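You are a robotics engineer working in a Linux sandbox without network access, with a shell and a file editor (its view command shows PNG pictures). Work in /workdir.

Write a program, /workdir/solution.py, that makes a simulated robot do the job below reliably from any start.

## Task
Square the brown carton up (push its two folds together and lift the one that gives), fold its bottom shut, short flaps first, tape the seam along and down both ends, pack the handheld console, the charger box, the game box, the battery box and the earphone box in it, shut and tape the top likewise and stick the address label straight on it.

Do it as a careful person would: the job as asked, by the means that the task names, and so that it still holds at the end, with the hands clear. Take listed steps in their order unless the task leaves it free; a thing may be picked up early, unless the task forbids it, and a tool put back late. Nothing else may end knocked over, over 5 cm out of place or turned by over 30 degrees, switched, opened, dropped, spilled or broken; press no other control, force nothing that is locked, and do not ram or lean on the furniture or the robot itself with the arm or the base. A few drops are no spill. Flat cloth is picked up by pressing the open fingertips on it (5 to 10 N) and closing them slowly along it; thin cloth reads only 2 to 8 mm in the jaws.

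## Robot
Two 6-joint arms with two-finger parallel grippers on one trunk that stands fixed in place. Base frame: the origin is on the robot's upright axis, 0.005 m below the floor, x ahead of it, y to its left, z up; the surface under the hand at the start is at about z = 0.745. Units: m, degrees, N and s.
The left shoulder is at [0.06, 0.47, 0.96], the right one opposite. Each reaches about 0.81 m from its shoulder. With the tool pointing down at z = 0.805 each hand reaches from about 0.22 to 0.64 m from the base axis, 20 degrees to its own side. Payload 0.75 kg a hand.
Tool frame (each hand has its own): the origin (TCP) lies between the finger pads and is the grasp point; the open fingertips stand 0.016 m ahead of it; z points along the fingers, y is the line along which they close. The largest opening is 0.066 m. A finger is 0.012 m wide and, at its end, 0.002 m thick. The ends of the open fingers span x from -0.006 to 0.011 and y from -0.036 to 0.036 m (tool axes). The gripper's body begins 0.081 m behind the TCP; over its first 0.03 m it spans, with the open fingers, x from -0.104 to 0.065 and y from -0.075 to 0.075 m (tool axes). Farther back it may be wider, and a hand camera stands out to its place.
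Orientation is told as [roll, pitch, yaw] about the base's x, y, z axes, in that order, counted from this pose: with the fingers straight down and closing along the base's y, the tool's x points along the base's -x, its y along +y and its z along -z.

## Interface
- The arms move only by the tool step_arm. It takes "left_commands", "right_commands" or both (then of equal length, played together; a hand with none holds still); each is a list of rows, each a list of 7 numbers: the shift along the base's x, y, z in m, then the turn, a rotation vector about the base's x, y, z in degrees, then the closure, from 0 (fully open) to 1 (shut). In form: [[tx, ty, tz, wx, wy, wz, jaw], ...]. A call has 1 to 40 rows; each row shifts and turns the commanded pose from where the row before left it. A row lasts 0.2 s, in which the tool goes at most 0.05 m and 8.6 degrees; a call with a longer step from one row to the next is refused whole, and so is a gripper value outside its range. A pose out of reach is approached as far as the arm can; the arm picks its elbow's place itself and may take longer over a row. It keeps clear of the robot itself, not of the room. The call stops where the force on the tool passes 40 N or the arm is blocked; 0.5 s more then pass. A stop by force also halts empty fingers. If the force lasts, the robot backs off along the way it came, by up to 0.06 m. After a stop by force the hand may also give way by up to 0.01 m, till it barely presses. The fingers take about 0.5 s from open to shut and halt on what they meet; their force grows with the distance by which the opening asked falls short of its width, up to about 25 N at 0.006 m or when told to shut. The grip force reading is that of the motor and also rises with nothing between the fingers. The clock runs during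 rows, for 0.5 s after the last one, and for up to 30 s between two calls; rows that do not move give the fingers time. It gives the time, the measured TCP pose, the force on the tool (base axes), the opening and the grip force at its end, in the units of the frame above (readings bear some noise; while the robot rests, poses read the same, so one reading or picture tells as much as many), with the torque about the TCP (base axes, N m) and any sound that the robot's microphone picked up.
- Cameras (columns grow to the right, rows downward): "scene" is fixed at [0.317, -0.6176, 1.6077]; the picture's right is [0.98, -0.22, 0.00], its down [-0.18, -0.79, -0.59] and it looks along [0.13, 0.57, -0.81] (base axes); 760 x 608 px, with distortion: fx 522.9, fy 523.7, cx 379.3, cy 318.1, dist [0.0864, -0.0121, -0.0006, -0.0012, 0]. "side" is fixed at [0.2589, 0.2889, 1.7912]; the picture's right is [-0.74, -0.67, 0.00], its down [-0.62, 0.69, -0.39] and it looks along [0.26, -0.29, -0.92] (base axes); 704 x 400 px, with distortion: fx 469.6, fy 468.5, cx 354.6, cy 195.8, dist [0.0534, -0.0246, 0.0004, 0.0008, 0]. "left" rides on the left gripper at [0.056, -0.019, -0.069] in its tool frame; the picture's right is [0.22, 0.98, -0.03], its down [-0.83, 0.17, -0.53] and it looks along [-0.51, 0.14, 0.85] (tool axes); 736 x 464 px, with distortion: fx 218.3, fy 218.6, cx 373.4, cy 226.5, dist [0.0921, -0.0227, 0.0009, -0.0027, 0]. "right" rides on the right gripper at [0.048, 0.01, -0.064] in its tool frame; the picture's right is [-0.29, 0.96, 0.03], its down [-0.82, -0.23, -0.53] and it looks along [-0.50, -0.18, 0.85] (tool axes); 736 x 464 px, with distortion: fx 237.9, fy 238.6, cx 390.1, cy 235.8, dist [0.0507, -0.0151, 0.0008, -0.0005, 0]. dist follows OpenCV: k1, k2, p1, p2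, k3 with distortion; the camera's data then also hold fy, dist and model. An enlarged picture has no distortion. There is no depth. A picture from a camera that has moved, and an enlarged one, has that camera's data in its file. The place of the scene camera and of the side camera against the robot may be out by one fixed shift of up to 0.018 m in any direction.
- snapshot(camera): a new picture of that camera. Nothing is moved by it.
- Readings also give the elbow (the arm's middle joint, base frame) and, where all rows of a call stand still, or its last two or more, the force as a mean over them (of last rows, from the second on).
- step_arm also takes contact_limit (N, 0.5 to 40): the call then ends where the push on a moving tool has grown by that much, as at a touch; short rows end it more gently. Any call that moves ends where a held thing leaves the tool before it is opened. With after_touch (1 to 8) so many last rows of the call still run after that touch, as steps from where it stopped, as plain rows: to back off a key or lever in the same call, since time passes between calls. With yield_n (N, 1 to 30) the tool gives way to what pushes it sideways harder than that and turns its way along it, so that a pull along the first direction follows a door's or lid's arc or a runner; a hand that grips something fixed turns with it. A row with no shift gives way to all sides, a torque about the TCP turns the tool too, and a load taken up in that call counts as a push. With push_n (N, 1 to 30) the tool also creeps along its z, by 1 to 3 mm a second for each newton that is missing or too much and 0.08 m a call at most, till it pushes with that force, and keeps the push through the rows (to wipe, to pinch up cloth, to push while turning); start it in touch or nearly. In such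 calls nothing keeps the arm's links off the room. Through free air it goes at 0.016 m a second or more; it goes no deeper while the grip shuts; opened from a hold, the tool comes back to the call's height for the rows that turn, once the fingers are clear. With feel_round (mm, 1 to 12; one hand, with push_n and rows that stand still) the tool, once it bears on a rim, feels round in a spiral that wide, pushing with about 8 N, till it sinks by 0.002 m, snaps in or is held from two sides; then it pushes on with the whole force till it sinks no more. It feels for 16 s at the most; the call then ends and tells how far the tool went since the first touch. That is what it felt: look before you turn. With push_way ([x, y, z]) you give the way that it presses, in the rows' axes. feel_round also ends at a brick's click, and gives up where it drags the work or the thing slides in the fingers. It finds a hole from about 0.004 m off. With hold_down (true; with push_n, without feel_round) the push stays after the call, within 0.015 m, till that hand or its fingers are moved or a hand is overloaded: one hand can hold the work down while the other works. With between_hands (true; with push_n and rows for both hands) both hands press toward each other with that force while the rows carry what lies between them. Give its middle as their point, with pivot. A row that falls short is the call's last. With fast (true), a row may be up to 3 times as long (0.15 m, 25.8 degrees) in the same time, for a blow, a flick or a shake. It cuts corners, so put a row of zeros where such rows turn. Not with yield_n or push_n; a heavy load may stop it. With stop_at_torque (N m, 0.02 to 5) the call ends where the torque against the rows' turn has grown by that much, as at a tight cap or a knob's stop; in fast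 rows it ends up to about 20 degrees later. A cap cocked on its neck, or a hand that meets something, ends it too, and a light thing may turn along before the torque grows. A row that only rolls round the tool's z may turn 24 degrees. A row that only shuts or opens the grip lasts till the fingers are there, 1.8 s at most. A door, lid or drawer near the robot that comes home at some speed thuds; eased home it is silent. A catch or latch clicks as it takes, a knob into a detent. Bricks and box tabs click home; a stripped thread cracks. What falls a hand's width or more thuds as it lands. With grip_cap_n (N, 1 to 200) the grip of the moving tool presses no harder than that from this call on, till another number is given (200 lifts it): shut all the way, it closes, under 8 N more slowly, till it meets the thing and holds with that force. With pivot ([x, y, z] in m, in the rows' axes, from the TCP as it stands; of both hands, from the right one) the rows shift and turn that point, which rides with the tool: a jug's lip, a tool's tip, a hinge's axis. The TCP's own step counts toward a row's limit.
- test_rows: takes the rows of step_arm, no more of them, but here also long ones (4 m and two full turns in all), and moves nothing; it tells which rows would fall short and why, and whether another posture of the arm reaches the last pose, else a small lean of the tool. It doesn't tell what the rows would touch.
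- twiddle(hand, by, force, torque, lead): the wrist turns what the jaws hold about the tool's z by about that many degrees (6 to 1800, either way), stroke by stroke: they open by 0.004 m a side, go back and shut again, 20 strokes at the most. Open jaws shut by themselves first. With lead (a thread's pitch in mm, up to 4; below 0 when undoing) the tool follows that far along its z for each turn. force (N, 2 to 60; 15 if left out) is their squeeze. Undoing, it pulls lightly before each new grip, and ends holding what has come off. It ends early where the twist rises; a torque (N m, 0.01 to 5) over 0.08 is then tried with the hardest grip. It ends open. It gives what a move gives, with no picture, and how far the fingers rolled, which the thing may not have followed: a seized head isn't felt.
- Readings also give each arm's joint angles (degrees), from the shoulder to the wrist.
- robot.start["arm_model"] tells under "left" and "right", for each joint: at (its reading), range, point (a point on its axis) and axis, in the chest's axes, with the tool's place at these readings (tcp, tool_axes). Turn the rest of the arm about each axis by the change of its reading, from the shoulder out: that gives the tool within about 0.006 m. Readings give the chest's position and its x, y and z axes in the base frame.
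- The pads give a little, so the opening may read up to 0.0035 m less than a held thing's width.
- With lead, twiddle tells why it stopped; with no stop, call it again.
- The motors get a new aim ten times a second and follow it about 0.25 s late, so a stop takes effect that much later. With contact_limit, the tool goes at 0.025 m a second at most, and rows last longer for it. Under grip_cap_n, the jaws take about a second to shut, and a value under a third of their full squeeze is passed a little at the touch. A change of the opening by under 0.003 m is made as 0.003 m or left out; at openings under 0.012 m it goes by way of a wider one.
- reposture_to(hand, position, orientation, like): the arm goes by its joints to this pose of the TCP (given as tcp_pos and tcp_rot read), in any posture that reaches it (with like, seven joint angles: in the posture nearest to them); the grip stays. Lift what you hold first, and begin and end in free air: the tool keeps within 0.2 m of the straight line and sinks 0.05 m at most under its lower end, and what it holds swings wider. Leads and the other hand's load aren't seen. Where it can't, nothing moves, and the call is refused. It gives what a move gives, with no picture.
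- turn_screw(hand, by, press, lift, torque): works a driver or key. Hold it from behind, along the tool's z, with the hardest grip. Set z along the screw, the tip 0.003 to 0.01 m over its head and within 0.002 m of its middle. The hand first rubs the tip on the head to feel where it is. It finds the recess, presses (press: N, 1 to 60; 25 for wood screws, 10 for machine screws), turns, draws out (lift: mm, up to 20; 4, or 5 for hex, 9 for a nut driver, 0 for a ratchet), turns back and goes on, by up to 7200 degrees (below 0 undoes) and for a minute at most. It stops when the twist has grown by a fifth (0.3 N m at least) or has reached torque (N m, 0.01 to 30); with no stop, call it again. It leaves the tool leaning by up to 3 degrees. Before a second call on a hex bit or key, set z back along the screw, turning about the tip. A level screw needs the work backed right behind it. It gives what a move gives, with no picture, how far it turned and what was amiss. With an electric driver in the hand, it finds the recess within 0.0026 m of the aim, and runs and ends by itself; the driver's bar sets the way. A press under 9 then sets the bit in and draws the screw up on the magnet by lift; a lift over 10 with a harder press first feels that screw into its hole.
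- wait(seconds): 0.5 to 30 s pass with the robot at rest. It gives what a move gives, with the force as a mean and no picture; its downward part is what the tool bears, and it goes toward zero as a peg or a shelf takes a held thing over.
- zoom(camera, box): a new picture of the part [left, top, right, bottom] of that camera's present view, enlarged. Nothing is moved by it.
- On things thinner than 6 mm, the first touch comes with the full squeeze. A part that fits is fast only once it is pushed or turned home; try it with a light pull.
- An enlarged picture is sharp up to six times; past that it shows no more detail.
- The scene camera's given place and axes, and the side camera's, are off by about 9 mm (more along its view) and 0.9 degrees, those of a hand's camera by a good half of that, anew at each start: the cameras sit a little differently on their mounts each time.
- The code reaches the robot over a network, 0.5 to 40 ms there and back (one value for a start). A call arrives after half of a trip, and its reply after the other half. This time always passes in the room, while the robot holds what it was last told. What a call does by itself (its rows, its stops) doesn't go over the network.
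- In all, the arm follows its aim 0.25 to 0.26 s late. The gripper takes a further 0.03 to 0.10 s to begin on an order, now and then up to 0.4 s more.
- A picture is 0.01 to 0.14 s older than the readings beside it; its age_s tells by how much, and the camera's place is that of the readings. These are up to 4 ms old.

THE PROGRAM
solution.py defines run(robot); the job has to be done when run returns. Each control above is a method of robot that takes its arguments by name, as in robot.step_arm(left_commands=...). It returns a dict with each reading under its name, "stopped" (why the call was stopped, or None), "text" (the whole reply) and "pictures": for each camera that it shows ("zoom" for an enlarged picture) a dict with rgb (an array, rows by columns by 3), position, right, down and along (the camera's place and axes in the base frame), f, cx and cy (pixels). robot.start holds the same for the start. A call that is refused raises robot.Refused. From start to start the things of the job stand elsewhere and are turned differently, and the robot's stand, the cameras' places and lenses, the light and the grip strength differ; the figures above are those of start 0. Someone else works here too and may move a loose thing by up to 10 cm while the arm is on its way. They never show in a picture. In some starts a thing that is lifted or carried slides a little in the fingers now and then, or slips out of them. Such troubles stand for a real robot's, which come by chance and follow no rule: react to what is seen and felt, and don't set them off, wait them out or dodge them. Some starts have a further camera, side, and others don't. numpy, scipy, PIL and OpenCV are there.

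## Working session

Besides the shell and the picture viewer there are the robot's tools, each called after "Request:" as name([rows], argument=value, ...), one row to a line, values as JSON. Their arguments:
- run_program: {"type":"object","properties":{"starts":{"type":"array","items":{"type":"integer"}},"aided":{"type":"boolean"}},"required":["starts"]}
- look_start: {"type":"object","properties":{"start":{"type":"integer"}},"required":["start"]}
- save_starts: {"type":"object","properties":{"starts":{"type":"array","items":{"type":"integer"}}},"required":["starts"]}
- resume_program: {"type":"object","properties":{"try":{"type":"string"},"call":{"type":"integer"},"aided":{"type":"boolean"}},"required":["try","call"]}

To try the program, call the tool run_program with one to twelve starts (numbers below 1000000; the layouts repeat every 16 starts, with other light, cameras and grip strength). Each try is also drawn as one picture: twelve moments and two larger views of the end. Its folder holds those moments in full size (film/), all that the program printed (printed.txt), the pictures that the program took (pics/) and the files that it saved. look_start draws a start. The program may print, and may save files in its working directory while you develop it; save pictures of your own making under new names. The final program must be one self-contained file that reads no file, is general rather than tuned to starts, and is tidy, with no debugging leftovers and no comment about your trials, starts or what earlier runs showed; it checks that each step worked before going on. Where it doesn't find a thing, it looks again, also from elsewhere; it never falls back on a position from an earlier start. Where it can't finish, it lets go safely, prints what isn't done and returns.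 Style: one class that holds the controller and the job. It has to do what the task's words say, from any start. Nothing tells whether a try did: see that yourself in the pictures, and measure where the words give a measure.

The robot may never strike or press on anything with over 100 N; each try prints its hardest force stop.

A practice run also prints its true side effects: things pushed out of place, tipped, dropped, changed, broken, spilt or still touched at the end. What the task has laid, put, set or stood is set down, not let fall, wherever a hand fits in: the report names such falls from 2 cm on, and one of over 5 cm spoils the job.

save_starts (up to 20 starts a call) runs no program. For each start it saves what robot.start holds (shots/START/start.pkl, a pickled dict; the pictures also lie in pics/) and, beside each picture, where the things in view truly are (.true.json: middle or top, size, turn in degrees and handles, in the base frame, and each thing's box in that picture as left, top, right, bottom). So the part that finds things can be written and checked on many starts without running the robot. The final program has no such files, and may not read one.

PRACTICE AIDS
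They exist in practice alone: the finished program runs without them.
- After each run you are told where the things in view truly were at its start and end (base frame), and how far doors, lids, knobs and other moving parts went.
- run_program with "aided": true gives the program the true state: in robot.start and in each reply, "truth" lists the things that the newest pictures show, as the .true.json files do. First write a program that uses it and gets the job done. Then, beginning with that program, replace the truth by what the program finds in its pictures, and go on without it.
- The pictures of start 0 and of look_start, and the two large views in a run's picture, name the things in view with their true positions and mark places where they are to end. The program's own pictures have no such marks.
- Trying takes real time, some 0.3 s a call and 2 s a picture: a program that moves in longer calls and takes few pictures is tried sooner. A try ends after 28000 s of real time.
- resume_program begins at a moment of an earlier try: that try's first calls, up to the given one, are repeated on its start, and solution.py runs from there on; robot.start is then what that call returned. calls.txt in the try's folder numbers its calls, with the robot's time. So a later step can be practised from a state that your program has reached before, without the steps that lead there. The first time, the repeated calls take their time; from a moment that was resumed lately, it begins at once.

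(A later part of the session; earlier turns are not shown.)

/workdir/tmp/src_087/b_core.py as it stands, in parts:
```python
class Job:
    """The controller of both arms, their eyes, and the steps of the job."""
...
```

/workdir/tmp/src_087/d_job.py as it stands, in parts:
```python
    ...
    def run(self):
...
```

```bash
cd /workdir && sed -n 1,290p src/d_job.py
```

```text
    # ------------------------------------------------------------------ squaring up

    def achieve(self, step, see, done, failure, tries=4):
        """Repeats a step till it is seen to have worked."""
        while not done():
            if not tries:
                raise RuntimeError(failure)
            tries -= 1
            try:
                step()
            except RuntimeError as mishap:
                failure = str(mishap)
                self.withdraw()
            see()

    def pressing(self, hand, place, force=0):
        """The aim of nearly shut fingertips on a level surface; they lean out as far as the reach needs."""
        reach = (place - SHOULDER[hand]) * [1, 1, 0]
        return Aim(place, facing(unit(reach), np.interp(np.linalg.norm(reach), (0.47, 0.68), (0, 38))), 0.75, -force * Z)

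    def on_table(self, spot, height=0.0):
        """The place above a spot, with the level directions along its heading and to the left of that."""
        return np.array([spot[0], spot[1], self.table + height]), *level(spot[2])

    def roomiest(self):
        """The spot for the flat carton that leaves the fingers room beside the boards and the tape roll."""
        def room(spot):
            middle, u, away = self.on_table(spot)
            fingers = np.array([middle + along * u + aside * away for along in (-0.125, 0.273) for aside in (-0.038, 0, 0.038)])
            card = outline(np.r_[(middle + 0.075 * u)[:2], spot[2]], (0.375, 0.25), 9)
            gaps = [outside(board, BOARD, points).min() + spare for board in self.boards for points, spare in ((fingers, 0), (card, 0.012))]
            return min(0.024, np.linalg.norm(fingers - roll, axis=1).min() - 0.068, 0.595 - np.linalg.norm(fingers[4] - SHOULDER["right"]), *gaps)

        middle, a, b = self.on_table(self.gun)
        roll, best = middle + ROLL @ np.array([a, b, Z]), np.array([0.46, 0.11, -90])
        spots = best + np.mgrid[-0.08:0.03:0.02, -0.05:0.05:0.004, -20:21:4].reshape(3, -1).T
        merits = [room(spot) - np.sum(((spot - best) * [0.8, 0.8, 0.002]) ** 2) for spot in (self.sleeve[:3], *spots)]
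        return self.sleeve[:3] if merits[0] > max(merits) - 0.005 else spots[np.argmax(merits[1:])]

    def make_room(self):
        """Slides the flat carton to where the fingers can get down beside both folds."""
        def pressing(spot, height, force):
            middle, u, _ = self.on_table(spot, height)
            return self.pressing("left", middle - 0.05 * u, force), self.pressing("right", middle + 0.2 * u, force)

        for _ in range(3):
            start, end = self.sleeve[:3], self.roomiest()
            if np.abs((end - start) * [1, 1, 0.002]).max() < 0.005:
                return
            self.fly(*pressing(start, 0.04, 0))
            self.together([pressing(start, 0.01, 0), *[pressing(spot, 0.01, 5) for spot in np.linspace(start, end, 4)],
                           pressing(end, 0.01, 0), pressing(end, 0.05, 0)], speed=0.05, spin=15)
            self.sleeve[:3] = end
            self.see_sleeve()

    def open_sleeve(self):
        """Pushes the two folds together and lifts the right one, which gives."""
        def at_folds(apart, height, force=0, lift=0.0):
            middle, u, _ = self.on_table(start, height)
            return (Aim(middle - (0.117 + apart) * u + lift / 10 * Z, facing(u, 12), 0, force * u - min(force, 10) * Z),
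                    Aim(middle + (0.267 + apart) * u + (lift + 0.001) * Z, facing(-u, -8), 0, -force * u - min(force, 3) * Z))

        def opened(angle, force, share):
            middle, u, _ = self.on_table(start + share * (end - start))
            foot, top = middle - 0.117 * u + max(0.003, angle / 10000) * Z, middle + 0.117 * u + 0.15 * lean(u, Z, angle) - 0.006 * Z
            way = unit(top - foot)
            return Aim(foot, facing(u, max(12, angle - 48)), 0, force * way), Aim(top, facing(-u, np.interp(angle, (30, 80), (-8, 10))), 0, -force * way)

        self.make_room()
        start, end = self.sleeve[:3].copy(), np.array([0.465, np.clip(self.sleeve[1] - 0.03, 0.04, 0.08), -90])
        self.fly(*at_folds(0.006, 0.08))
        self.fly(*at_folds(0.006, 0.02), speed=0.1)
        self.together([at_folds(0.006, 0.001), [Aim(push=-5 * Z)] * 2], speed=0.03)
        heights = [self.pose(hand).place[2] - 0.001 for hand in HANDS]
        if max(heights) > min(self.table + 0.005, min(heights) + 0.0035):
            raise RuntimeError("the fingers are not down beside the folds")
        self.table = np.mean(heights)
        self.together([at_folds(0, 0.001, 2), at_folds(0, 0.001, 22)], speed=0.03)
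        self.together([at_folds(0, 0.001, force, lift) for force, lift in ((26, 0.006), (30, 0.012), (34, 0.016))], speed=0.015)
        self.together([opened(*stage) for stage in ((8, 24, 0), (12, 18, 0), (20, 14, 0))], speed=0.04, spin=15)
        if np.linalg.norm(self.pose("left").place - self.pose("right").place) < 0.36:
            raise RuntimeError("a fold has slipped from the fingers")
        self.together([opened(*stage) for stage in ((30, 10, 0), (40, 8, 0.1), (55, 7, 0.6), (70, 6, 1), (82, 5, 1))], speed=0.04, spin=15)
        self.call("wait", seconds=3)
        self.together([opened(*stage) for stage in ((65, 2, 1), (50, 1, 1), (36, 0, 1))], speed=0.05)
        self.move(self.shifted("left", 0.1 * Z + 0.02 * Y), self.shifted("right", 0.06 * Z - 0.03 * Y))
        self.sleeve = np.r_[end, 32]

    def square_sleeve(self):
        """Holds the lowest flap down and bends the walls past square, so that they spring back to square."""
        middle, u, away = self.on_table(self.sleeve)
        flap, holding = middle - 0.113 * away + 0.03 * u, facing(away, 49)

        def at_wall(angle, off=0.0):
            return Aim(middle + (0.116 + off) * u + 0.15 * lean(u, Z, angle) - np.interp(angle, (32, 44), (0.009, 0.018)) * lean(u, Z, max(angle, 90)),
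                       facing(-u, np.interp(angle, (55, 125), (8, 45))), 0)

        angle = self.sleeve[3]
        self.fly([Aim(flap - 0.05 * away + 0.14 * Z, holding), Aim(flap - 0.012 * away + 0.03 * Z)], at_wall(angle + 8, 0.035))
        self.move([Aim(flap + 0.016 * Z), Aim(flap + 0.01 * Z, push=-13 * Z)], at_wall(angle, 0.012), speed=0.05)
        self.move(right=[at_wall(a) for a in np.linspace(angle, 139, 14)], speed=0.08)
        self.call("wait", seconds=5)
        self.move(right=[at_wall(a) for a in np.linspace(130, 70, 7)])
        self.move([Aim(flap + 0.02 * Z, push=0), Aim(flap + 0.08 * Z - 0.025 * away), Aim(flap + 0.17 * Z - 0.07 * away)], self.shifted("right", 0.05 * u + 0.05 * Z))
        self.sleeve[3] = 88

    def stand_up(self):
        """Takes the lying carton by its upper near flap and stands it on its far end."""
        middle, u, away = self.on_table(self.sleeve)
        edge = middle + (self.rim - DEEP / 2) * away
        flap, axes = middle + SHORT * lean(u, Z, self.sleeve[3]) + 0.002 * Z - 0.1 * away - 0.015 * u, tool(lean(away, u, 32), Z)

        def carried(angle, lift):
            end, _, across = self.on_table(ABREAST)
            share = angle / 90
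            turned = turn((share * (ABREAST[2] - self.sleeve[2]) + 10 * np.sin(np.pi * share)) * Z) @ turn(-1.02 * angle * u)
            return Aim(edge + share * (end - SHORT / 2 * across - edge) + lift * Z + turned @ (flap - edge), turned @ axes)

        self.fly([Aim(flap - 0.06 * away + 0.07 * Z, axes, 0.2), Aim(flap - 0.046 * away)])
        self.move(Aim(flap), speed=0.07)
        self.clasp("left", "the flap", 0.004, 0.003)
        self.move([carried(*stage) for stage in ((15, 0), (40, 0), (65, 0.01), (90, 0.03))])
        self.move(carried(90, 0.003), speed=0.05)
        self.release("left")
        self.move(self.shifted("left", 0.05 * Z - 0.04 * u, 0.2))

    # ------------------------------------------------------------------ flaps

    def fold_short_flaps(self):
        """Folds both short flaps at once, then bends them far in so that they stay down."""
        middle, e, _ = self.on_table(self.carton, self.rim - 0.002)

        def spread(angle):
            inward = level(self.carton[2] + np.interp(angle, (8, 25), (self.carton[3], 0)))[0]
            return [Aim(middle - side * LONG / 2 * e + 0.058 * lean(Z, side * inward, angle) - 0.005 * lean(side * inward, -Z, angle),
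                        facing(side * inward, np.interp(angle, (15, 50), (86, 60))), 0) for side in (1, -1)]

        def pointed(angle, radius=0.055):
            tilt = np.interp(angle, (90, 150), (25, 12))
            return [Aim(middle - LONG / 2 * way + radius * lean(Z, way, angle) - 0.002 * lean(way, -Z, angle) + 0.02 * np.cross(Z, e),
                        turn(15 * e) @ tool(lean(-Z, way, tilt), -e), 1) for way in (e, -e)]

        self.fly(*[[aim._replace(place=aim.place + 0.05 * Z), aim] for aim in spread(-30)])
        self.together([spread(angle) for angle in range(-15, 40, 10)], speed=0.025)
        self.together([spread(angle) for angle in (*range(45, 100, 10), 95, 95, 70, 45, 20)], speed=0.06)
        self.fly(*pointed(0, 0.085))
        self.together([pointed(angle) for angle in range(20, 151, 10)], speed=0.06)
        self.call("wait", seconds=8)
        self.together([pointed(angle) for angle in range(135, 0, -20)])
        self.carton[3:6] = 0, 84, 84

    def clamp(self, spot, height, apart=0.0, force=0):
        """The aims of the shut hands against the carton's end walls; the right one rolls back as far as its reach needs."""
        middle, e, _ = self.on_table(spot, height)

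        def against(way, tilt, roll):
            return Aim(middle - (LONG / 2 + 0.004 + apart) * way, turn(roll * e) @ tool(lean(-Z, way, tilt), -e), 1, force * way)

        rolls = np.arange(12, 61, 4)
        bends = [inverse("right", *against(-e, 44, roll)[:2])[2] for roll in rolls]
        return against(e, 24, -10), against(-e, 44, np.interp(58, bends, rolls))

    def slide_to(self, spot):
        """Slides and turns the carton between both hands."""
        start, height = self.carton[:3], min(self.rim - 0.023, 0.135)
        self.fly(*map(list, zip(self.clamp(start, height + 0.13, 0.025), self.clamp(start, height, 0.018))))
        self.together([self.clamp(start, height), *[self.clamp(at, height, 0, 10) for at in np.linspace(start, spot, 8)],
                       self.clamp(spot, height), self.clamp(spot, height, 0.02)], speed=0.06, spin=25)
        self.carton[:3] = spot
        self.fly(*self.clamp(spot, height + 0.13, 0.025))

    def bring_to(self, spot):
        self.achieve(partial(self.slide_to, spot), self.see_carton, lambda: np.all(np.abs(self.carton[:3] - spot) < (0.011, 0.011, 3.5)), "the carton does not slide into place")

    def aslant(self):
        """The spot for taping: clear of the gun's board and of the robot's bench, and so near that the right shoulder can lift the gun at both ends."""
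        for y in np.arange(0.414, 0.5, 0.003):
            reach = np.array([np.sqrt(max(0.3 ** 2, 0.535 ** 2 - y ** 2)), y])
            spot = np.r_[SHOULDER["right"][:2] + reach, heading(reach) - 90]
            if outside(self.boards[0], BOARD, outline(spot, (LONG, SHORT))).min() > 0.02:
                break
        return spot

    def fold_long_flaps(self):
        """Folds both long flaps at once and holds them down till their creases have set."""
        middle, e, across = self.on_table(self.carton, self.rim + 0.002)

        def spread(angle, off=0.0):
            return [Aim(middle + along * e - (SHORT / 2 + off) * way + FLAP * lean(Z, way, angle) - 0.022 * lean(Z, way, max(angle, 17 - tilt) + 13),
                        facing(way, tilt), 0) for way, along, tilt in ((-across, -0.062, 58), (across, -0.015, 27))]

        first = min(self.carton[6:]) - 5
        self.fly(*[[aim._replace(place=aim.place + 0.035 * Z), aim] for aim in spread(first, 0.02)])
        self.together([spread(angle) for angle in np.linspace(first, 90, 16)] + [[Aim(push=-10 * Z)] * 2], speed=0.06)
        self.call("wait", seconds=8)
        self.together([[Aim(push=0)] * 2] + [spread(angle) for angle in (70, 45, 20)])
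        self.carton[6:] = 45

    # ------------------------------------------------------------------ tape

    def at_gun(self, tilt, height=0.0, back=0.0, jaw=None, leaning=0):
        """The aim at which the right hand, tilted toward the roller, has the handle of the lying gun; it may lean away from the label feeder."""
        middle, a, b = self.on_table(self.gun, 0.037 + height)
        axes = turn(-leaning * a) @ tool(lean(-Z, a, tilt), -b)
        return Aim(middle + GRIP @ np.array([a, b, Z]) - leaning / 4000 * b - back * lean(-Z, a, tilt), axes, jaw)

    def take_gun(self, tilt):
        self.fly(right=[self.at_gun(tilt, 0.1, 0.07, 0.45, 9), self.at_gun(tilt, 0.02, 0.07, 0.45, 9)])
        self.see_gun(glance=True)
        self.fly(right=self.at_gun(tilt, 0, 0.07, 0.45, 9), speed=0.1)
        self.move(right=[self.at_gun(tilt, 0, 0, 0.45, 9), self.at_gun(tilt, 0, 0, 0.58, 8), self.at_gun(tilt)], speed=0.06, spin=12)
        self.clasp("right", "the tape gun", 0.0217, 0.003)
        hand, (middle, a, b) = self.pose("right"), self.on_table(self.gun, 0.037)
        self.held = (middle - hand.place) @ hand.axes, hand.axes.T @ np.column_stack([a, b, Z])
        self.load["right"] = GUN_WEIGHT / 2

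    def shift_gun(self, by):
        """Lays the gun so far (x, y, heading) from where it lies."""
        self.take_gun(5)
        self.move(right=self.at_gun(5, 0.008))
        self.gun[:3] += by
        self.gun_shift += by
        self.move(right=self.at_gun(5, 0.008), speed=0.04, spin=12)
        self.leave_gun(5)

    def see_gun_in_hand(self):
        hand = self.pose("right")
        place, axes = hand.place + hand.axes @ self.held[0], hand.axes @ self.held[1]
        self.fly(self.vantage("left", np.array([0.4, 0.1, 1.08]), place))
        found, score = fit(self.look(place, 0.18, HANDS), partial(held_shape, place=place, axes=axes), np.zeros(6), (0.025, 0.003, 0.012, 2, 20, 2))
        if score < 0.15:
            raise RuntimeError("the tape gun has slipped")
        self.held = (place + axes @ found[:3] - hand.place) @ hand.axes, self.held[1] @ turn(found[3:])

    def rolling(self, along, height, tilt, push=0 * Z):
        """The aim that sets the gun's roller so far along the seam and above the rim, with its handle tilted toward the near end."""
        middle, e, across = self.on_table(self.carton, self.rim + height)
        gun = np.column_stack([lean(-Z, e, tilt), lean(e, Z, tilt), -across])
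        axes = gun @ self.held[1].T
        roller = middle + along * e
        place = roller - gun @ ROLLER - axes @ self.held[0]
        torque = (np.cross(roller - place, push) + np.cross(roller + gun @ (0.7 * ROLL - ROLLER) - place, GUN_WEIGHT * Z)) @ across
        return Aim(place, turn(GUN_GIVE * (torque - np.clip(torque, -GUN_HOLD, GUN_HOLD)) * across) @ axes, 1, push)

    def upending(self, share, lift=0.0):
        """The aim that tips the gun up about its roller, at its place on the board: a weak grip cannot hold it level."""
        middle, a, b = self.on_table(self.gun, 0.037 + lift)
        lying, toe = np.column_stack([a, b, Z]), ROLLER + [0.008, -0.008, -0.029]
        gun = turn(-share ** 2 * (20 + self.gun[2]) * Z) @ turn(45 * share * b) @ turn(55 * share ** 2 * a) @ lying
        axes = gun @ self.held[1].T
        return Aim(middle + (lying - gun) @ toe - axes @ self.held[0], axes, 1, 0)

    def tape(self):
        """Fetches the gun, tapes the seam and lays the gun back."""
        tilt = 28 if self.rim == TALL else 34
        self.bring_to(self.aslant())
        self.see_gun()
        handy = np.r_[self.gun[:2] + max(0, 0.425 - self.gun[0]) * level(self.gun[2])[0][:2], min(self.gun[2], 3)]
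        if handy[0] > self.gun[0] + 0.008 or handy[2] < self.gun[2] - 5:
            self.shift_gun(handy - self.gun[:3])
        self.take_gun(tilt)
        self.move(right=[self.upending(share) for share in np.linspace(0.2, 1, 5)], spin=25)
        self.load["right"] = GUN_WEIGHT
        try:
            self.move(right=self.upending(1, 0.1))
            self.fly(right=self.rolling(0.15, 0.03, -12))
            self.see_gun_in_hand()
            self.roll_tape()
        finally:
            if self.width("right") > 0.015:
                self.return_gun(tilt)

    def return_gun(self, tilt):
        hand, (middle, e, across) = self.pose("right"), self.on_table(self.carton)
        along = (hand.place + hand.axes @ (self.held[0] + self.held[1] @ ROLLER) - middle) @ e
        clear = self.rolling(along, 0.05, np.interp(along, (-0.15, 0.15), (20, -10)))
        for nearer in (0, 0.04, 0.08):
            with suppress(RuntimeError):
                self.move(right=clear._replace(place=clear.place - nearer * across))
                break
        self.fly(self.shifted("left", 0.07 * Z + 0.03 * Y))
        self.fly(right=[self.rolling(0.15, 0.06, -10), self.upending(1, 0.1), self.upending(1, 0.02)])
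        self.load["right"] = GUN_WEIGHT / 2
        self.move(right=[self.upending(share, 0.004) for share in np.linspace(1, 0, 6)], speed=0.06, spin=25)
        self.leave_gun(tilt)

    def roll_tape(self):
        """Rolls tape up the far end, along the seam and down the near end, while the left hand holds the flaps shut."""
        middle, e, across = self.on_table(self.carton, self.rim + 0.006)
```

```bash
cd /workdir && sed -n 291,540p src/d_job.py
```

```text
        astride, aside = middle - 0.05 * e, middle - 0.045 * e + 0.057 * across
        self.fly(Aim(astride + 0.08 * Z, facing(e, 35), 0), self.rolling(0.14, -0.05, -45))
        self.move([Aim(astride + 0.02 * Z), Aim(astride, push=-14 * Z)], speed=0.06)
        pace = dict(speed=0.04, spin=20)
        self.move([Aim(), Aim(push=6 * e - 14 * Z)], [self.rolling(0.125, -0.052, -45), self.rolling(0.125, -0.052, -45, -7 * e)], **pace)
        self.move(right=self.rolling(0.125, 0.004, -45, -7 * e), **pace)
        self.move(Aim(push=-14 * Z), [self.rolling(0.128, 0.006, -40), self.rolling(0.125, 0.028, -20), self.rolling(0.092, 0.026, 8)], **pace)
        self.move(right=[self.rolling(0.092, 0.016, 10), self.rolling(0.092, 0.016, 10, -8 * Z)], **pace)
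        self.move(right=self.rolling(0.112, 0.016, 10, -7 * Z), **pace)
        self.move(right=[self.rolling(0.114, 0.026, 10), self.rolling(0.092, 0.026, 10), self.rolling(0.092, 0.016, 10, -8 * Z)], **pace)
        self.move(right=self.rolling(0.05, 0.016, 10, -8 * Z), **pace)
        self.move(Aim(astride + 0.03 * Z, push=0), speed=0.05)
        self.fly(Aim(aside + 0.03 * Z, facing(lean(across, -e, 25), -35), 0.4))
        self.move([Aim(aside + 0.003 * Z), Aim(aside, push=-15 * Z)], speed=0.05)
        self.move(right=[self.rolling(-0.06, 0.016, 15, -8 * Z), self.rolling(-0.095, 0.016, 22, -8 * Z)], **pace)
        self.move(right=[self.rolling(-0.12, 0.016, 28, -7 * Z), self.rolling(-0.134, 0.006, 42), self.rolling(-0.135, -0.022, 54)], **pace)
        self.move(Aim(push=-7 * e - 16 * Z), self.rolling(-0.125, -0.024, 56, 7 * e), **pace)
        self.move(right=self.rolling(-0.125, -0.004, 56, 7 * e), **pace)
        self.move(right=[self.rolling(-0.135, -0.004, 54), self.rolling(-0.135, -0.022, 54), self.rolling(-0.125, -0.024, 56, 7 * e)], **pace)
        self.move(right=self.rolling(-0.125, -0.052, 56, 7 * e), **pace)
        self.move(right=[self.rolling(-0.125, -0.052, 45, 6 * e), self.rolling(-0.127, -0.052, 33, 4 * e)], **pace)
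        self.move(Aim(push=-14 * Z), self.rolling(-0.15, -0.05, 33), **pace)
        self.carton[4:] = 90

    def leave_gun(self, tilt):
        self.load["right"] = 0
        self.move(right=self.at_gun(tilt), speed=0.03)
        self.grip("right", 0.58)
        self.move(right=[self.at_gun(tilt, 0, 0, 0.5, 9), self.at_gun(tilt, 0, 0.07, 0.5, 9), self.at_gun(tilt, 0.1, 0.07, 0.5, 9)], spin=15)

    # ------------------------------------------------------------------ packing

    def lay_down(self):
        """Lifts the carton between both hands, at its centre of gravity, and rolls it onto its far wall."""
        def rolled(spot, roll, height, apart=0.0, force=0):
            middle, e, _ = self.on_table(spot, height)
            return [Aim(middle - (LONG / 2 + 0.003 + apart) * way, turn(roll * e) @ tool(lean(-Z, way, 56), -e), 1, force * way) for way in (e, -e)]

        self.bring_to(ABREAST)
        start, end = self.carton[:3] - 0.004 * X, ABREAST + 0.03 * X
        self.fly(*map(list, zip(rolled(start, 25, 0.22, 0.04), rolled(start, 66, 0.135, 0.025), rolled(start, 66, 0.113, 0.02))))
        self.together([rolled(start, 66, 0.113), rolled(start, 66, 0.113, 0, 20), rolled(start, 66, 0.13, 0, 20)], speed=0.05)
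        self.together([rolled(end, roll, 0.15, 0, 20) for roll in range(51, -25, -15)], spin=25)
        self.together([rolled(end, -24, 0.081, 0, 20), rolled(end, -24, 0.081), rolled(end, -24, 0.081, 0.012), rolled(end, -20, 0.11, 0.025)], speed=0.05)
        self.fly(*rolled(end, -10, 0.21, 0.04))
        self.sleeve = np.r_[end + 0.012 * X, 90]

    def splay_long_flaps(self):
        """Bends the long flaps far out, to make room for the hand."""
        middle, e, across = self.on_table(self.carton, self.rim + 0.002)

        def pulling(angle, radius=0.058):
            return [Aim(middle + SHORT / 2 * way + radius * lean(Z, way, angle), tool(lean(-Z, side * e, 40) + out * way, across), 1)
                    for way, side, out in ((across, 1, 0.15), (-across, -1, 0))]

        self.fly(*pulling(-15, 0.11))
        self.together([pulling(angle) for angle in range(-25, 116, 14)], speed=0.08)
        self.call("wait", seconds=8)
        self.together([pulling(angle) for angle in (100, 70, 40)] + [pulling(20, 0.12)])
        self.carton[6:] = -65

    def grasp_height(self, name):
        """How far above an item's foot the fingertips take it."""
        return max(0.006, size_of(name, self.items[name])[2] - 0.016)

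    def gap_to_others(self, name, points):
        return min((outside(item, size_of(other, item), points).min() for other, item in self.items.items() if other != name), default=1)

    def grasp_of(self, name, spot):
        """The roomiest upright grasp of an item at a spot: how much room it leaves, and the tool's axes."""
        middle, size = self.on_table(spot, 0.012)[0], size_of(name, self.items[name])
        grasps = []
        for quarter in range(0, 4, 1 if size[0] == size[1] else 2):
            a, b = level(spot[2] + 90 * quarter)
            fingers = [middle + i * 0.012 * a + j * 0.045 * b for i in (-1, 1) for j in (-1, 1)]
            body = [middle + 0.115 * a, middle - 0.065 * a, middle + 0.08 * b, middle - 0.08 * b]
            room = [(leeway(inverse("left", middle + lift * Z, tool(-Z, b))) - 4) / 500 for lift in (0, 0.07)]
            room += [middle[0] - 0.06 * abs(b[0]) - 0.215, outside(self.carton, (0.25, 0.32), body).min(), self.gap_to_others(name, fingers) + 0.01]
            grasps.append((min(room) + a[0] / 1000, tool(-Z, b)))
        return max(grasps, key=lambda grasp: grasp[0])

    def handy_spot(self, name):
        """The nearest spot at which an item can be grasped, and whether other items are in its way there."""
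        item = self.items[name]
        if self.grasp_of(name, item)[0] > 0:
            return item[:3], False
        blocked = []
        for far in np.arange(0.02, 0.25, 0.02):
            if blocked and far > np.linalg.norm(blocked[0] - item[:3]) + 0.03:
                break
            for spot in item[:3] + far * level(np.arange(0, 360, 20))[0]:
                if self.grasp_of(name, spot)[0] > 0.012:
                    if all(self.gap_to_others(name, outline(at, size_of(name, item))) > 0 for at in np.linspace(spot, item[:3], 8, endpoint=False)):
                        return spot, False
                    blocked.append(spot)
        return (blocked + [item[:3]])[0], True

    def drag(self, name, spot):
        """Slides an item to a spot under the left fingertips."""
        item = self.items[name]
        start, end = (self.on_table(at, item[4] + size_of(name, item)[2] + 0.004)[0] for at in (item, spot))
        self.fly(self.pressing("left", start + 0.06 * Z))
        self.move([self.pressing("left", *stage) for stage in ((start, 0), (start, 5), (end, 5), (end, 0), (end + 0.05 * Z, 0))], speed=0.05)

    def pick(self, name):
        """Takes an item up in the left hand."""
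        def over(height, jaw=0.0):
            item = self.items[name]
            return Aim(self.on_table(item, item[4] + self.grasp_height(name) + height)[0], turn((item[2] - first) * Z) @ axes, jaw)

        first, axes = self.items[name][2], self.grasp_of(name, self.items[name])[1]
        high = over(0.14).place
        self.fly([Aim(high + 0.04 * unit(SHOULDER["left"] + 0.3 * X - high), axes, 0), over(0.065)])
        self.items[name], score = self.fit_item([self.eye_view("left")], name, self.items[name], (0.015, 0.015, 12, 0.02, 0.001))
        if score < 0.25:
            raise RuntimeError(f"the {name} is no longer where it was")
        self.fly(over(0.035), speed=0.08)
        self.move(over(0), speed=0.04)
        if self.pose("left").place[2] > over(0.005).place[2]:
            raise RuntimeError(f"the fingers are not down beside the {name}")
        self.clasp("left", f"the {name}", size_of(name, self.items[name])[1], 0.007, 14)
        self.move(over(0.065, 1), speed=0.08)

    def stow(self, name):
        """Sets the held item down in its berth. In an end berth the hand leans, to clear the short flap."""
        along, aside = ITEMS[name][2]
        floor = 0.004 + sum(size_of(other, item)[2] for other, item in self.packed.items() if ITEMS[other][2] == (along, aside))
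        middle, e, across = self.on_table(self.carton, self.grasp_height(name))

        def over(along, height, tilt, share=1.0):
            return Aim(middle + along * e + share * aside * across + height * Z, tool(lean(-Z, e, tilt), -e))

        tilt = 24 * np.sign(along)
        way_in = [over(-0.03, 0.21, 15, 0), over(-0.01, 0.15, 0, 0.3), over(0.95 * along, 0.105, tilt, 0.6), over(along, floor + 0.04, tilt)]
        self.fly([Aim(middle - 0.25 * e + 0.21 * Z), way_in[0]])
        self.move(way_in[1:], speed=0.08)
        self.move(over(along, floor + abs(tilt) / 1600, tilt), speed=0.04)
        self.items[name][[0, 1, 2, 4]] = *over(along, 0, 0).place[:2], self.carton[2] + 90, floor + 0.002
        self.release("left")
        self.move(way_in[::-1])

    def pack_next(self):
        """Packs an item that can be grasped, or slides one to where it can."""
        spots = {name: self.handy_spot(name) for name in self.items}
        name = min(spots, key=lambda name: spots[name][1])
        if np.any(spots[name][0] != self.items[name][:3]):
            self.drag(name, spots[name][0])
        else:
            self.pick(name)
            self.stow(name)

    # ------------------------------------------------------------------ label

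    def at_label(self, spot, height, pitch, back=0.0, jaw=None):
        """The aim at which the right hand, from the right, pinches the near corner of a label that lies level at a spot."""
        middle, a, b = self.on_table(spot, height)
        return Aim(middle - 0.049 * a - 0.023 * b - back * lean(b, -Z, 10), tool(lean(lean(b, a, -16), -Z, pitch), Z), jaw)

    def label_spot(self):
        return self.carton[:3] - 0.029 * level(self.carton[2])[1]

    def fetch_label(self):
        """Peels the label off its feeder and holds it over its place."""
        self.see_label()
        pitch = np.interp(self.label[0], (0.28, 0.37), (44, 30))
        self.fly(right=[self.at_label(self.label, height, pitch, 0.04, 0) for height in (0.18, 0.12)])
        self.see_label(glance=True)
        self.fly(right=[self.at_label(self.label, height, pitch, 0.04, 0.65) for height in (0.12, 0.083)], speed=0.1)
        self.move(right=self.at_label(self.label, 0.083, pitch), speed=0.04)
        self.grip("right", 1)
        self.move(right=self.at_label(self.label, 0.14, pitch), speed=0.025)
        self.move(right=self.at_label(self.label, 0.26, 30))
        self.fly(right=[self.at_label((0.5, -0.28, -10), 0.26, 25), *[self.at_label(self.label_spot(), height, 6) for height in (0.24, 0.18)]], speed=0.12)

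    def see_label_at(self, height, droop):
        """How far (x, y, heading) from its place the label is, which hangs or lies at about that height; None if it is not there."""
        spot = self.label_spot()
        at = self.on_table(spot, height)[0]
        self.fly(self.vantage("left", at + [-0.05, 0.19, 0.17], at))
        found, score = fit(self.look(at, 0.12, ["left"]), label_shape, [*spot, at[2], droop, 0], (0.025, 0.025, 20, 0.006, droop, droop / 2))
        return found[:3] - spot if score > 0.3 else None

    def stick_label(self):
        """Lays the label along the seam, holds it with the left hand while the right lets go, and presses it down all over."""
        def see():
            self.label_miss = self.see_label_at(0.18, 22)

        self.bring_to((0.445, 0.01, -62))
        self.achieve(self.fetch_label, see, lambda: self.label_miss is not None, "the label does not come off its feeder")
        spot, (middle, e, _) = self.label_spot() - self.label_miss, self.on_table(self.label_spot(), self.rim + 0.005)
        self.fly(Aim(middle + 0.04 * e + 0.11 * Z, facing(e, 30), 0.3), self.at_label(spot, 0.17, 6))
        self.move(right=self.at_label(spot, 0.12, 6), speed=0.03)
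        self.move([Aim(middle + 0.04 * e), Aim(push=-6 * Z)], speed=0.05)
        self.grip("right", 0.85)
        self.move(right=self.at_label(spot, 0.122, 6, 0.04), speed=0.02)
        self.fly(right=[self.at_label(spot, 0.14, 20, 0.06), self.at_label(spot + [0, -0.15, 0], 0.22, 45, 0.06)])
        for jaw, first in ((0.2, 0.048), (0.7, -0.048)):
            for along in np.linspace(first, -first, 7):
                self.move([self.shifted("left", 0.012 * Z), Aim(middle + along * e + 0.012 * Z, jaw=jaw), Aim(middle + along * e), Aim(push=-8 * Z)], speed=0.06)
        self.move(self.shifted("left", 0.06 * Z))
        self.see_carton(0, 0)
        miss = self.see_label_at(self.rim + 0.003, 0)
        if miss is None or abs(miss[2]) > 6:
            raise RuntimeError("the label does not lie straight on the carton")

    def tidy_up(self):
        """Slides the gun back to where it lay, if it had to be shifted, and takes the hands clear."""
        self.see_gun()
        self.achieve(lambda: self.shift_gun(-self.gun_shift), self.see_gun, lambda: np.hypot(*self.gun_shift[:2]) < 0.012, "the tape gun is out of place")

    # ------------------------------------------------------------------ the whole job

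    def steps(self):
        """The names of the job's steps, each with what does it."""
        def until(*arguments):
            return partial(self.achieve, *arguments)

        def shutting(end):
            yield f"fold the {end}'s short flaps", until(self.fold_short_flaps, partial(self.see_carton, short=90), lambda: min(self.carton[4:6]) > 70, "a short flap stays up")
            yield f"turn the {end}'s seam toward the gun", lambda: self.bring_to(self.aslant())
            yield f"fold the {end}'s long flaps", until(self.fold_long_flaps, partial(self.see_carton, long=110), lambda: min(self.carton[6:]) > 25, "a long flap stays up")
            yield f"tape the {end}", until(self.tape, self.see_tape, lambda: self.taped[self.rim], "the tape has gaps", 3)

        yield "survey the room", self.survey
        yield "find the things", self.find_things
        yield "open the carton", until(self.open_sleeve, self.see_sleeve, lambda: self.sleeve[3] > 20, "the carton stays flat")
        yield "square it up", until(self.square_sleeve, self.see_sleeve, lambda: self.sleeve[3] > 78, "the walls spring back")
        yield "stand it up", until(self.stand_up, self.see_rest, lambda: self.upright, "the carton does not stand")
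        yield from shutting("bottom")
        yield "turn it over", until(lambda: self.lay_down() if self.upright else self.stand_up(), self.see_rest, lambda: self.upright and self.rim == LOW, "the carton does not turn", 6)
        yield "spread the top flaps", until(self.splay_long_flaps, partial(self.see_carton, long=70), lambda: max(self.carton[6:]) < -45, "a long flap stays up")
        yield "find the items", self.see_items
        yield "pack them", until(self.pack_next, self.see_packing, lambda: len(self.packed) == len(ITEMS), "an item does not go in", 18)
        yield from shutting("top")
        yield "stick the label on", self.stick_label
        yield "put the gun back", self.tidy_up

    def run(self):
        names, steps = zip(*self.steps())
        for done, step in enumerate(steps):
            try:
                step()
            except (RuntimeError, self.robot.Refused) as failure:
                print(f"Stopped because {failure}. Not done: {', '.join(names[done:])}.")
                self.withdraw()
                return
        print("The carton is packed, taped and labelled.")
```

```bash
cd /workdir && cat dev/harness.py
```

```text
# ======================= development harness (not part of the final program)
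import sys, pickle, time, builtins, traceback, os
np.set_printoptions(precision=3, suppress=True, linewidth=220)
_LOG = open('log.txt', 'w')
def print(*a, **k): builtins.print(*a, **k, file=_LOG, flush=True)
def r(v, k=1, n=0): return np.round(np.asarray(v, float) * k, n).astype(int if n == 0 else float).tolist()
SHORTN = lambda n: n[13:].replace(' bottom flap', 'B').replace(' top flap', 'T').replace(' wall', 'W')

class Dev(Job):
    verbose = False
    def __init__(s, robot, resume=None):
        if resume:
            s.__dict__.update(pickle.load(open('/workdir/runs/%s.pkl' % resume, 'rb'))); s.robot = robot; s.now = robot.start; s.T = {}; s.__dict__.setdefault('gun_shift', np.zeros(3))
        else:
            s.n = 0; s.T = {}; s.ever = {}; s.stage = 'start'; s.nl = 0; s.note(robot.start); Job.__init__(s, robot)
    def save(s, tag):
        pickle.dump({k: v for k, v in s.__dict__.items() if k not in ('robot', 'now', 'verbose', 'chunk', 'deep')}, open(tag + '.pkl', 'wb'))
        print('== %s call %d t %.0f cpu %.0f' % (tag, s.n, s.now['time'], time.process_time()))
    def note(s, reply):
        for t in reply.get('truth') or []: s.T[t['name']] = s.ever[t['name']] = t
    def call(s, control, **kw):
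        if control in ('step_arm',): s.T = {}
        k = len(s.sounds); reply = Job.call(s, control, **kw); s.n += 1; s.note(reply)
        extra = [l for l in reply['text'].split('\n') if not l.startswith(('time', 'left_', 'right_', 'chest', 'left joints', 'right joints', 'stops so', 'heard'))]
        if extra and control in ('step_arm', 'wait') and not DRY: print('  !!', s.n, reply.get('stopped'), extra)
        if set(s.sounds[k:]) - {'rip'}: print('  heard', s.n, s.sounds[k:])
        if s.verbose and control == 'step_arm': s.show([h for h in HANDS if h + '_commands' in kw])
        return reply
    chunk = 0; deep = False
    def play(s, paths, *a, **k):
        if not s.chunk or DRY: return Job.play(s, paths, *a, **k)
        for i in range(0, max(map(len, paths.values())), s.chunk):
            Job.play(s, {h: p[i:i + s.chunk] or p[-1:] for h, p in paths.items()}, *a, **k)
    def show(s, hands=HANDS):
        o = []
        for h in hands:
            a, g = s.pose(h), forward(h, s.goal[h])
            o += [h[0], r(a.place, 1e3), 'err', r(a.place - g.place, 1e3), 'F', r(s.force(h)), 'w%.1f/%d' % (1e3 * s.width(h), s.now[h + '_finger_force']), 'q3', r(s.goal[h][2])]
            if s.deep and h == 'right':
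                c = s.command[h]; o += ['\n      q', r(s.joints(h)), 'cmd-q', r(inverse(h, c[0] + TIP * c[1][:, 2], c[1]) + s.offset[h] - s.joints(h), 1, 1), 'tau', r(jacobian(a) @ np.r_[s.now[h + '_wrist_force'], s.now[h + '_moment']], -1, 1), 'own', r(own_weight(a)[1:5], -1, 1)]
        print('  ', s.n, *o, s.state())
    def state(s):
        o = ' '.join(sorted('%s=%d' % (SHORTN(n), t['now']) for n, t in s.T.items() if 'now' in t and abs(t['now']) > .9))
        c = s.T.get('brown carton')
        return o + (' C%s %d/%d' % (r(c['centre'], 1e3), c['yaw'], c['tilt']) if c else '')
    def adjust(s, shots):
        c = Job.adjust(s, shots); print('adjust', *c.values())
        pickle.dump([(c, dict(p, rgb=cv2.imencode('.png', p['rgb'])[1]), g) for c, p, g in shots], open('shots.pkl', 'wb')); return c
    def look(s, at, half, *a, **k):
        if DRY: return []
        s.looking = True; views = Job.look(s, at, half, *a, **k); s.looking = False; s.keep(views, at=at, half=half); return views
    looking = False
    def eye_view(s, hand):
        if DRY: return s.view(*s.first['scene'])
        v = Job.eye_view(s, hand)
        if not s.looking: s.keep([v])
        return v
    def keep(s, views, **k):
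        s.nl += 1
        if DRY: return
        state = {n: getattr(s, n) for n in ('table', 'sleeve', 'carton', 'rim', 'gun', 'held', 'label', 'subject') if hasattr(s, n)}
        pickle.dump(dict(k, views=[tuple(v._replace(rgb=cv2.imencode('.png', v.rgb)[1])) for v in views], truth=dict(s.T), ever=dict(s.ever), q={h: s.joints(h) for h in HANDS},
                         width={h: s.width(h) for h in HANDS}, stage=s.stage, state=state), open('look_%03d_%s.pkl' % (s.nl, s.stage), 'wb'))
    def peek(s, at=None, half=.2, cameras=('scene',)):
        for c in cameras: s.shoot(c, *(() if c in HANDS else (s.on_table(s.carton, s.rim)[0] if at is None else at, half)))
    # ---- truth
    def true_sleeve(s):
        c = s.T.get('brown carton'); w = [180 - t['now'] if 'back' in n else t['now'] for n, t in s.T.items() if n.endswith(' wall')]
        if not w: return None
        if c: return np.array([*c['centre'][:2], c['yaw'], w[0]])
        for n, k in (('left', -.11), ('right', .11), ('back', 0)):
            t = s.T.get('brown carton %s wall' % n)
            if t:
                yaw = wrap(heading(t['axis']), 180) - 90; u = level(yaw)[0]
                return np.array([*(t['centre'] - u * (k + (.15 if n == 'back' else .075) * np.cos(np.radians(w[0]))))[:2], yaw, w[0]])
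    def true_carton(s):
        part = 'bottom' if s.rim > .14 else 'top'; F = {n: s.T.get('brown carton %s %s flap' % (n, part)) for n in ('left', 'right', 'back', 'front')}
        out = s.carton.copy(); g = s.on_table(out)[0]; ys = {0: [], 90: []}; cs = []
        for n, t in F.items():
            if t: k = 90 * (n in ('left', 'right')); ys[k].append(out[2] + wrap(heading(t['axis']) - k - out[2], 180))
        if not (ys[0] or ys[90]): return None
        out[2] = np.mean(ys[0] or ys[90]); out[3] = np.mean(ys[90] or ys[0]) - out[2]; e, l = level(out[2])[0], level(out[2] + out[3])[1]
        for n, t in F.items():
            if t:
                short = n in ('left', 'right'); w = e if short else l; sg = np.sign((t['pivot'] - g) @ w)
                cs.append(t['pivot'] - sg * w * (LONG if short else SHORT) / 2); out[(4 + (sg > 0)) if short else (6 + (sg < 0))] = t['now']
        out[:2] = np.mean(cs, 0)[:2]; return out

_fit = fit; SCORES = []
def fit(views, shape, guess, spread):
    if DRY: return np.array(guess, float), 1
    o = _fit(views, shape, guess, spread); SCORES.append(round(float(o[1]), 2)); return o
_tc = tape_contrast; CONTRAST = []
def tape_contrast(*a):
    CONTRAST.append(_tc(*a)); return CONTRAST[-1]
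def scores():
    o = SCORES[:]; SCORES.clear(); return o

class Aided(Dev):
    """truth is used for the log only (and for dry runs)"""
    def survey(s):
        if not DRY: Job.survey(s)
    def spot(s, n, dy=0):
        t = s.T.get(n) or DRY and s.ever.get(n); return np.array([*t['centre'][:2], t['yaw'] + dy, t['centre'][2]]) if t else None
    def tell(s, what, got, true, k):
        print('  %s %s' % (what, r(got, k)), '' if true is None else 'err %s' % r(got - true, k), scores(), '#%d' % s.nl)
    def find(s, what, *a, **k):
        s.subject = what; return Job.find(s, what, *a, **k)
    def find_things(s):
        if DRY:
            s.label = s.spot('address label', 90); a, b = level(s.label[2]); s.gun = s.label + np.r_[.059 * a + .118 * b, 0]
            if s.true_sleeve() is not None: s.sleeve = s.true_sleeve()
        Job.find_things(s)
        if DRY: s.boards = [s.label + np.r_[.065 * a + .058 * b, 0] - [0, 0, 90, 0]] + [s.spot(n) for n in s.ever if n == 'black job board']
        t = s.ever.get('address label'); print('  boards', r(s.boards, K4), 'table', r(s.table, 1e3, 1), t and r(t['centre'][2] - .083, 1e3, 1))
    def roomiest(s):
        o = Job.roomiest(s); print('  room', r(o, K4[:3])); return o
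    def withdraw(s):
        print('  MISHAP', s.n, sys.exc_info()[1]); s.show(); s.peek(at=(s.pose('left').place + s.pose('right').place) / 2, half=.3, cameras=s.fixed); Job.withdraw(s)
    def see_label_at(s, *a):
        s.subject = 'hanging'; o = Job.see_label_at(s, *a); t = s.spot('address label', 90)
        print('  hanging', None if o is None else r(o, K4[:3], 1), None if t is None else r(t[:3] - s.label_spot(), K4[:3]), scores(), '#%d' % s.nl); return o
    def clasp(s, hand, what, width, *a):
        if DRY: s.expect = width
        Job.clasp(s, hand, what, width, *a); print('  clasp', what, r([width, s.width(hand)], 1e3, 1))
    def release(s, hand):
        Job.release(s, hand); s.expect = 0
    def see_rest(s):
        if DRY:
            next(s.looks(s.on_table(ABREAST, .09)[0], .2, BOTH_EYES)); s.upright = not s.upright; s.rim = LOW if s.taped[TALL] else TALL; s.carton = np.r_[ABREAST, np.zeros(5)]; return
        s.subject = 'rest'; Job.see_rest(s); s.tell(*(('stands', s.carton, s.true_carton(), K8) if s.upright else ('lies', s.sleeve, s.true_sleeve(), K8[:4])))
    def see_tape(s):
        CONTRAST.clear(); Job.see_tape(s); print('  tape', s.taped[s.rim], *[''.join('%x' % min(15, int(c * 10)) if c == c else '.' for c in cs) for cs in CONTRAST], '#%d' % s.nl)
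        if DRY: s.taped[s.rim] = True
    def stow(s, name):
        Job.stow(s, name)
        if DRY: s.packed[name] = s.items[name]
    def see_packing(s):
        old = dict(s.packed)
        if DRY: s.keepitems, s.items = s.items, {}
        Job.see_packing(s); m, e, l = s.on_table(s.carton)
        print('  inside', *['%s%s/%d' % (n[:3], r(np.array([e, l, Z]) @ (s.ever[n]['centre'] - m), 1e3), s.ever[n]['tilt']) for n in s.packed if n not in old])
    def see_sleeve(s, *a, **k):
        Job.see_sleeve(s, *a, **k); s.tell('sleeve t%.1f' % (1e3 * s.table), s.sleeve, s.true_sleeve(), K8[:4])
    def see_carton(s, *a, **k):
        Job.see_carton(s, *a, **k); s.tell('carton', s.carton, None if DRY else s.true_carton(), K8)
    def see_gun(s, *a, **k):
        Job.see_gun(s, *a, **k); s.tell('gun', s.gun, s.spot('red tape gun'), K4)
    def see_label(s, *a, **k):
        Job.see_label(s, *a, **k); s.tell('label', s.label, s.spot('address label', 90), K4)
    def item_error(s, n, it):
        t = s.spot(n); return None if t is None else r([*(it[:2] - t[:2]), wrap(it[2] - t[2], 90 if 'ear' in n else 180), s.table + it[4] + size_of(n, it)[2] / 2 - t[3]], K4)
    def see_items(s, *a):
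        s.subject = 'items'
        if DRY:
            old = s.__dict__.get('keepitems', {}); T = lambda n, t: np.array([*t['centre'][:2], t['yaw'], t['size'][0] / ITEMS[n][0][0], .008])
            for t in SWEEPS[0]: s.fly(s.vantage('left', np.array([.2 + .3 * t[0], .21 + .5 * t[1], 1.13]), np.r_[t, .76]))
            s.items = {n: old.get(n, T(n, s.ever[n])) for n in ITEMS if n not in s.packed}; return
        Job.see_items(s, *a); print('  items', *['%s%s' % (n[:3], s.item_error(n, it)) for n, it in s.items.items()], scores(), '#%d' % s.nl)
    def fit_item(s, views, name, spot, spread):
        o = Job.fit_item(s, views, name, spot, spread)
        if spread[2] < 90: print('  item', name, r(o[0], [1e3, 1e3, 1, 100, 1e3]), s.item_error(name, o[0]), scores())
        return o
    def drag(s, name, spot):
        print('  drag', name, s.items[name][:3], spot); Job.drag(s, name, spot); s.items[name][:3] = spot
    def true_held(s):
        g = s.T.get('red tape gun')
        if not g or DRY: return None
        p, R = s.pose('right')[:2]; G = (g['centre'] - p) @ R; H = (g['handles'][0] - p) @ R; A = s.held[1]
        return G, Rotation.align_vectors([H - G], [A @ [-.094, -.0172, 0]])[0].as_matrix() @ A
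    def see_gun_in_hand(s):
        s.subject = 'held'; old = s.held; Job.see_gun_in_hand(s); D = lambda t, u: t and (r((t[0] - u[0]) @ u[1], 1e3), r(turn_of(t[1] @ u[1].T) @ u[1], 1, 1))
        print('  held', D(s.held, old), 'true-seen', D(s.true_held(), s.held), scores())
    def state(s):
        o = Dev.state(s)
        if 'label' in s.stage: t = s.T.get('address label'); return t and '%s %s %s %s' % (t['centre'], t['yaw'], t['tilt'], t['foot_top_z'])
        if s.load['right'] > 3 and s.true_held():
            G, A = s.true_held(); p, R = s.pose('right')[:2]; c = s.true_carton(); m, e, l = s.on_table(s.carton if c is None else c, s.rim)
            o = 'roller %s slip %s box %s' % (r(np.array([e, l, Z]) @ (p + R @ (G + A @ ROLLER) - m), 1e3), r(turn_of(A @ s.held[1].T) @ s.held[1]), None if c is None else r(c * [1e3, 1e3, 1, 1, 1, 1, 1, 1]))
        return o

def drive(s, stages, first=None, last=None, verbose=()):
    names = [n for n, _ in stages]
    try:
        for n, f in stages[names.index(first) if first else 0: names.index(last) + 1 if last else None]:
            s.stage = n; s.verbose = n in verbose and not DRY; s.save(n); f()
        s.save('end')
    except Exception: print('\n'.join(l[:200] for l in traceback.format_exc().split('\n')[3:] if l[:3] != '   ')); s.show()

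def chain(s):
    return list(zip('survey table open square stand short1 slide1 long1 tape1 flip splay items pack short2 slide3 long2 tape2 label tidy'.split(), [f for _, f in s.steps()]))
K4 = np.array([1e3, 1e3, 1, 1e3]); K8 = np.array([1e3, 1e3, 1, 1, 1, 1, 1, 1])
DRY = bool(os.environ.get('DRY')); QUICK = False
```

```bash
cd /workdir && cat > tools/final.sh <<'EOF'
#!/bin/bash
cd /workdir; cat src/a_head.py src/a2_sight.py src/b_core.py src/c_see.py src/d_job.py > solution.py; printf '\n\ndef run(robot):\n    Job(robot).run()\n' >> solution.py; python3 -m py_compile solution.py && wc -l solution.py
EOF
chmod +x tools/final.sh; tools/final.sh; grep -h "hanging" runs/087_*/log.txt
```

```text
1382 solution.py
  hanging [0.4, -3.6, -5.1] [-4, -6, -3] [0.52] #78
  hanging [2.0, 4.6, 3.2] [1, 1, 3] [0.7] #80
  hanging [4.0, 1.4, -5.9] [7, 3, -3] [0.53] #80
  hanging [2.8, 2.4, 2.3] [8, 2, 3] [0.64] #82
  hanging [0.5, -5.4, -1.8] [-7, -5, 1] [0.56] #81
  hanging [1.8, 6.5, 2.8] [-3, 7, 3] [0.74] #83
  hanging [-0.0, -2.2, -2.3] [-4, -1, 1] [0.52] #76
  hanging [2.5, 0.3, 2.6] [0, 0, 3] [0.55] #78
  hanging [-2.6, -4.8, -3.1] [-11, -3, 0] [0.49] #98
  hanging [2.6, 0.3, 2.4] [-4, 1, 3] [0.61] #100
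```

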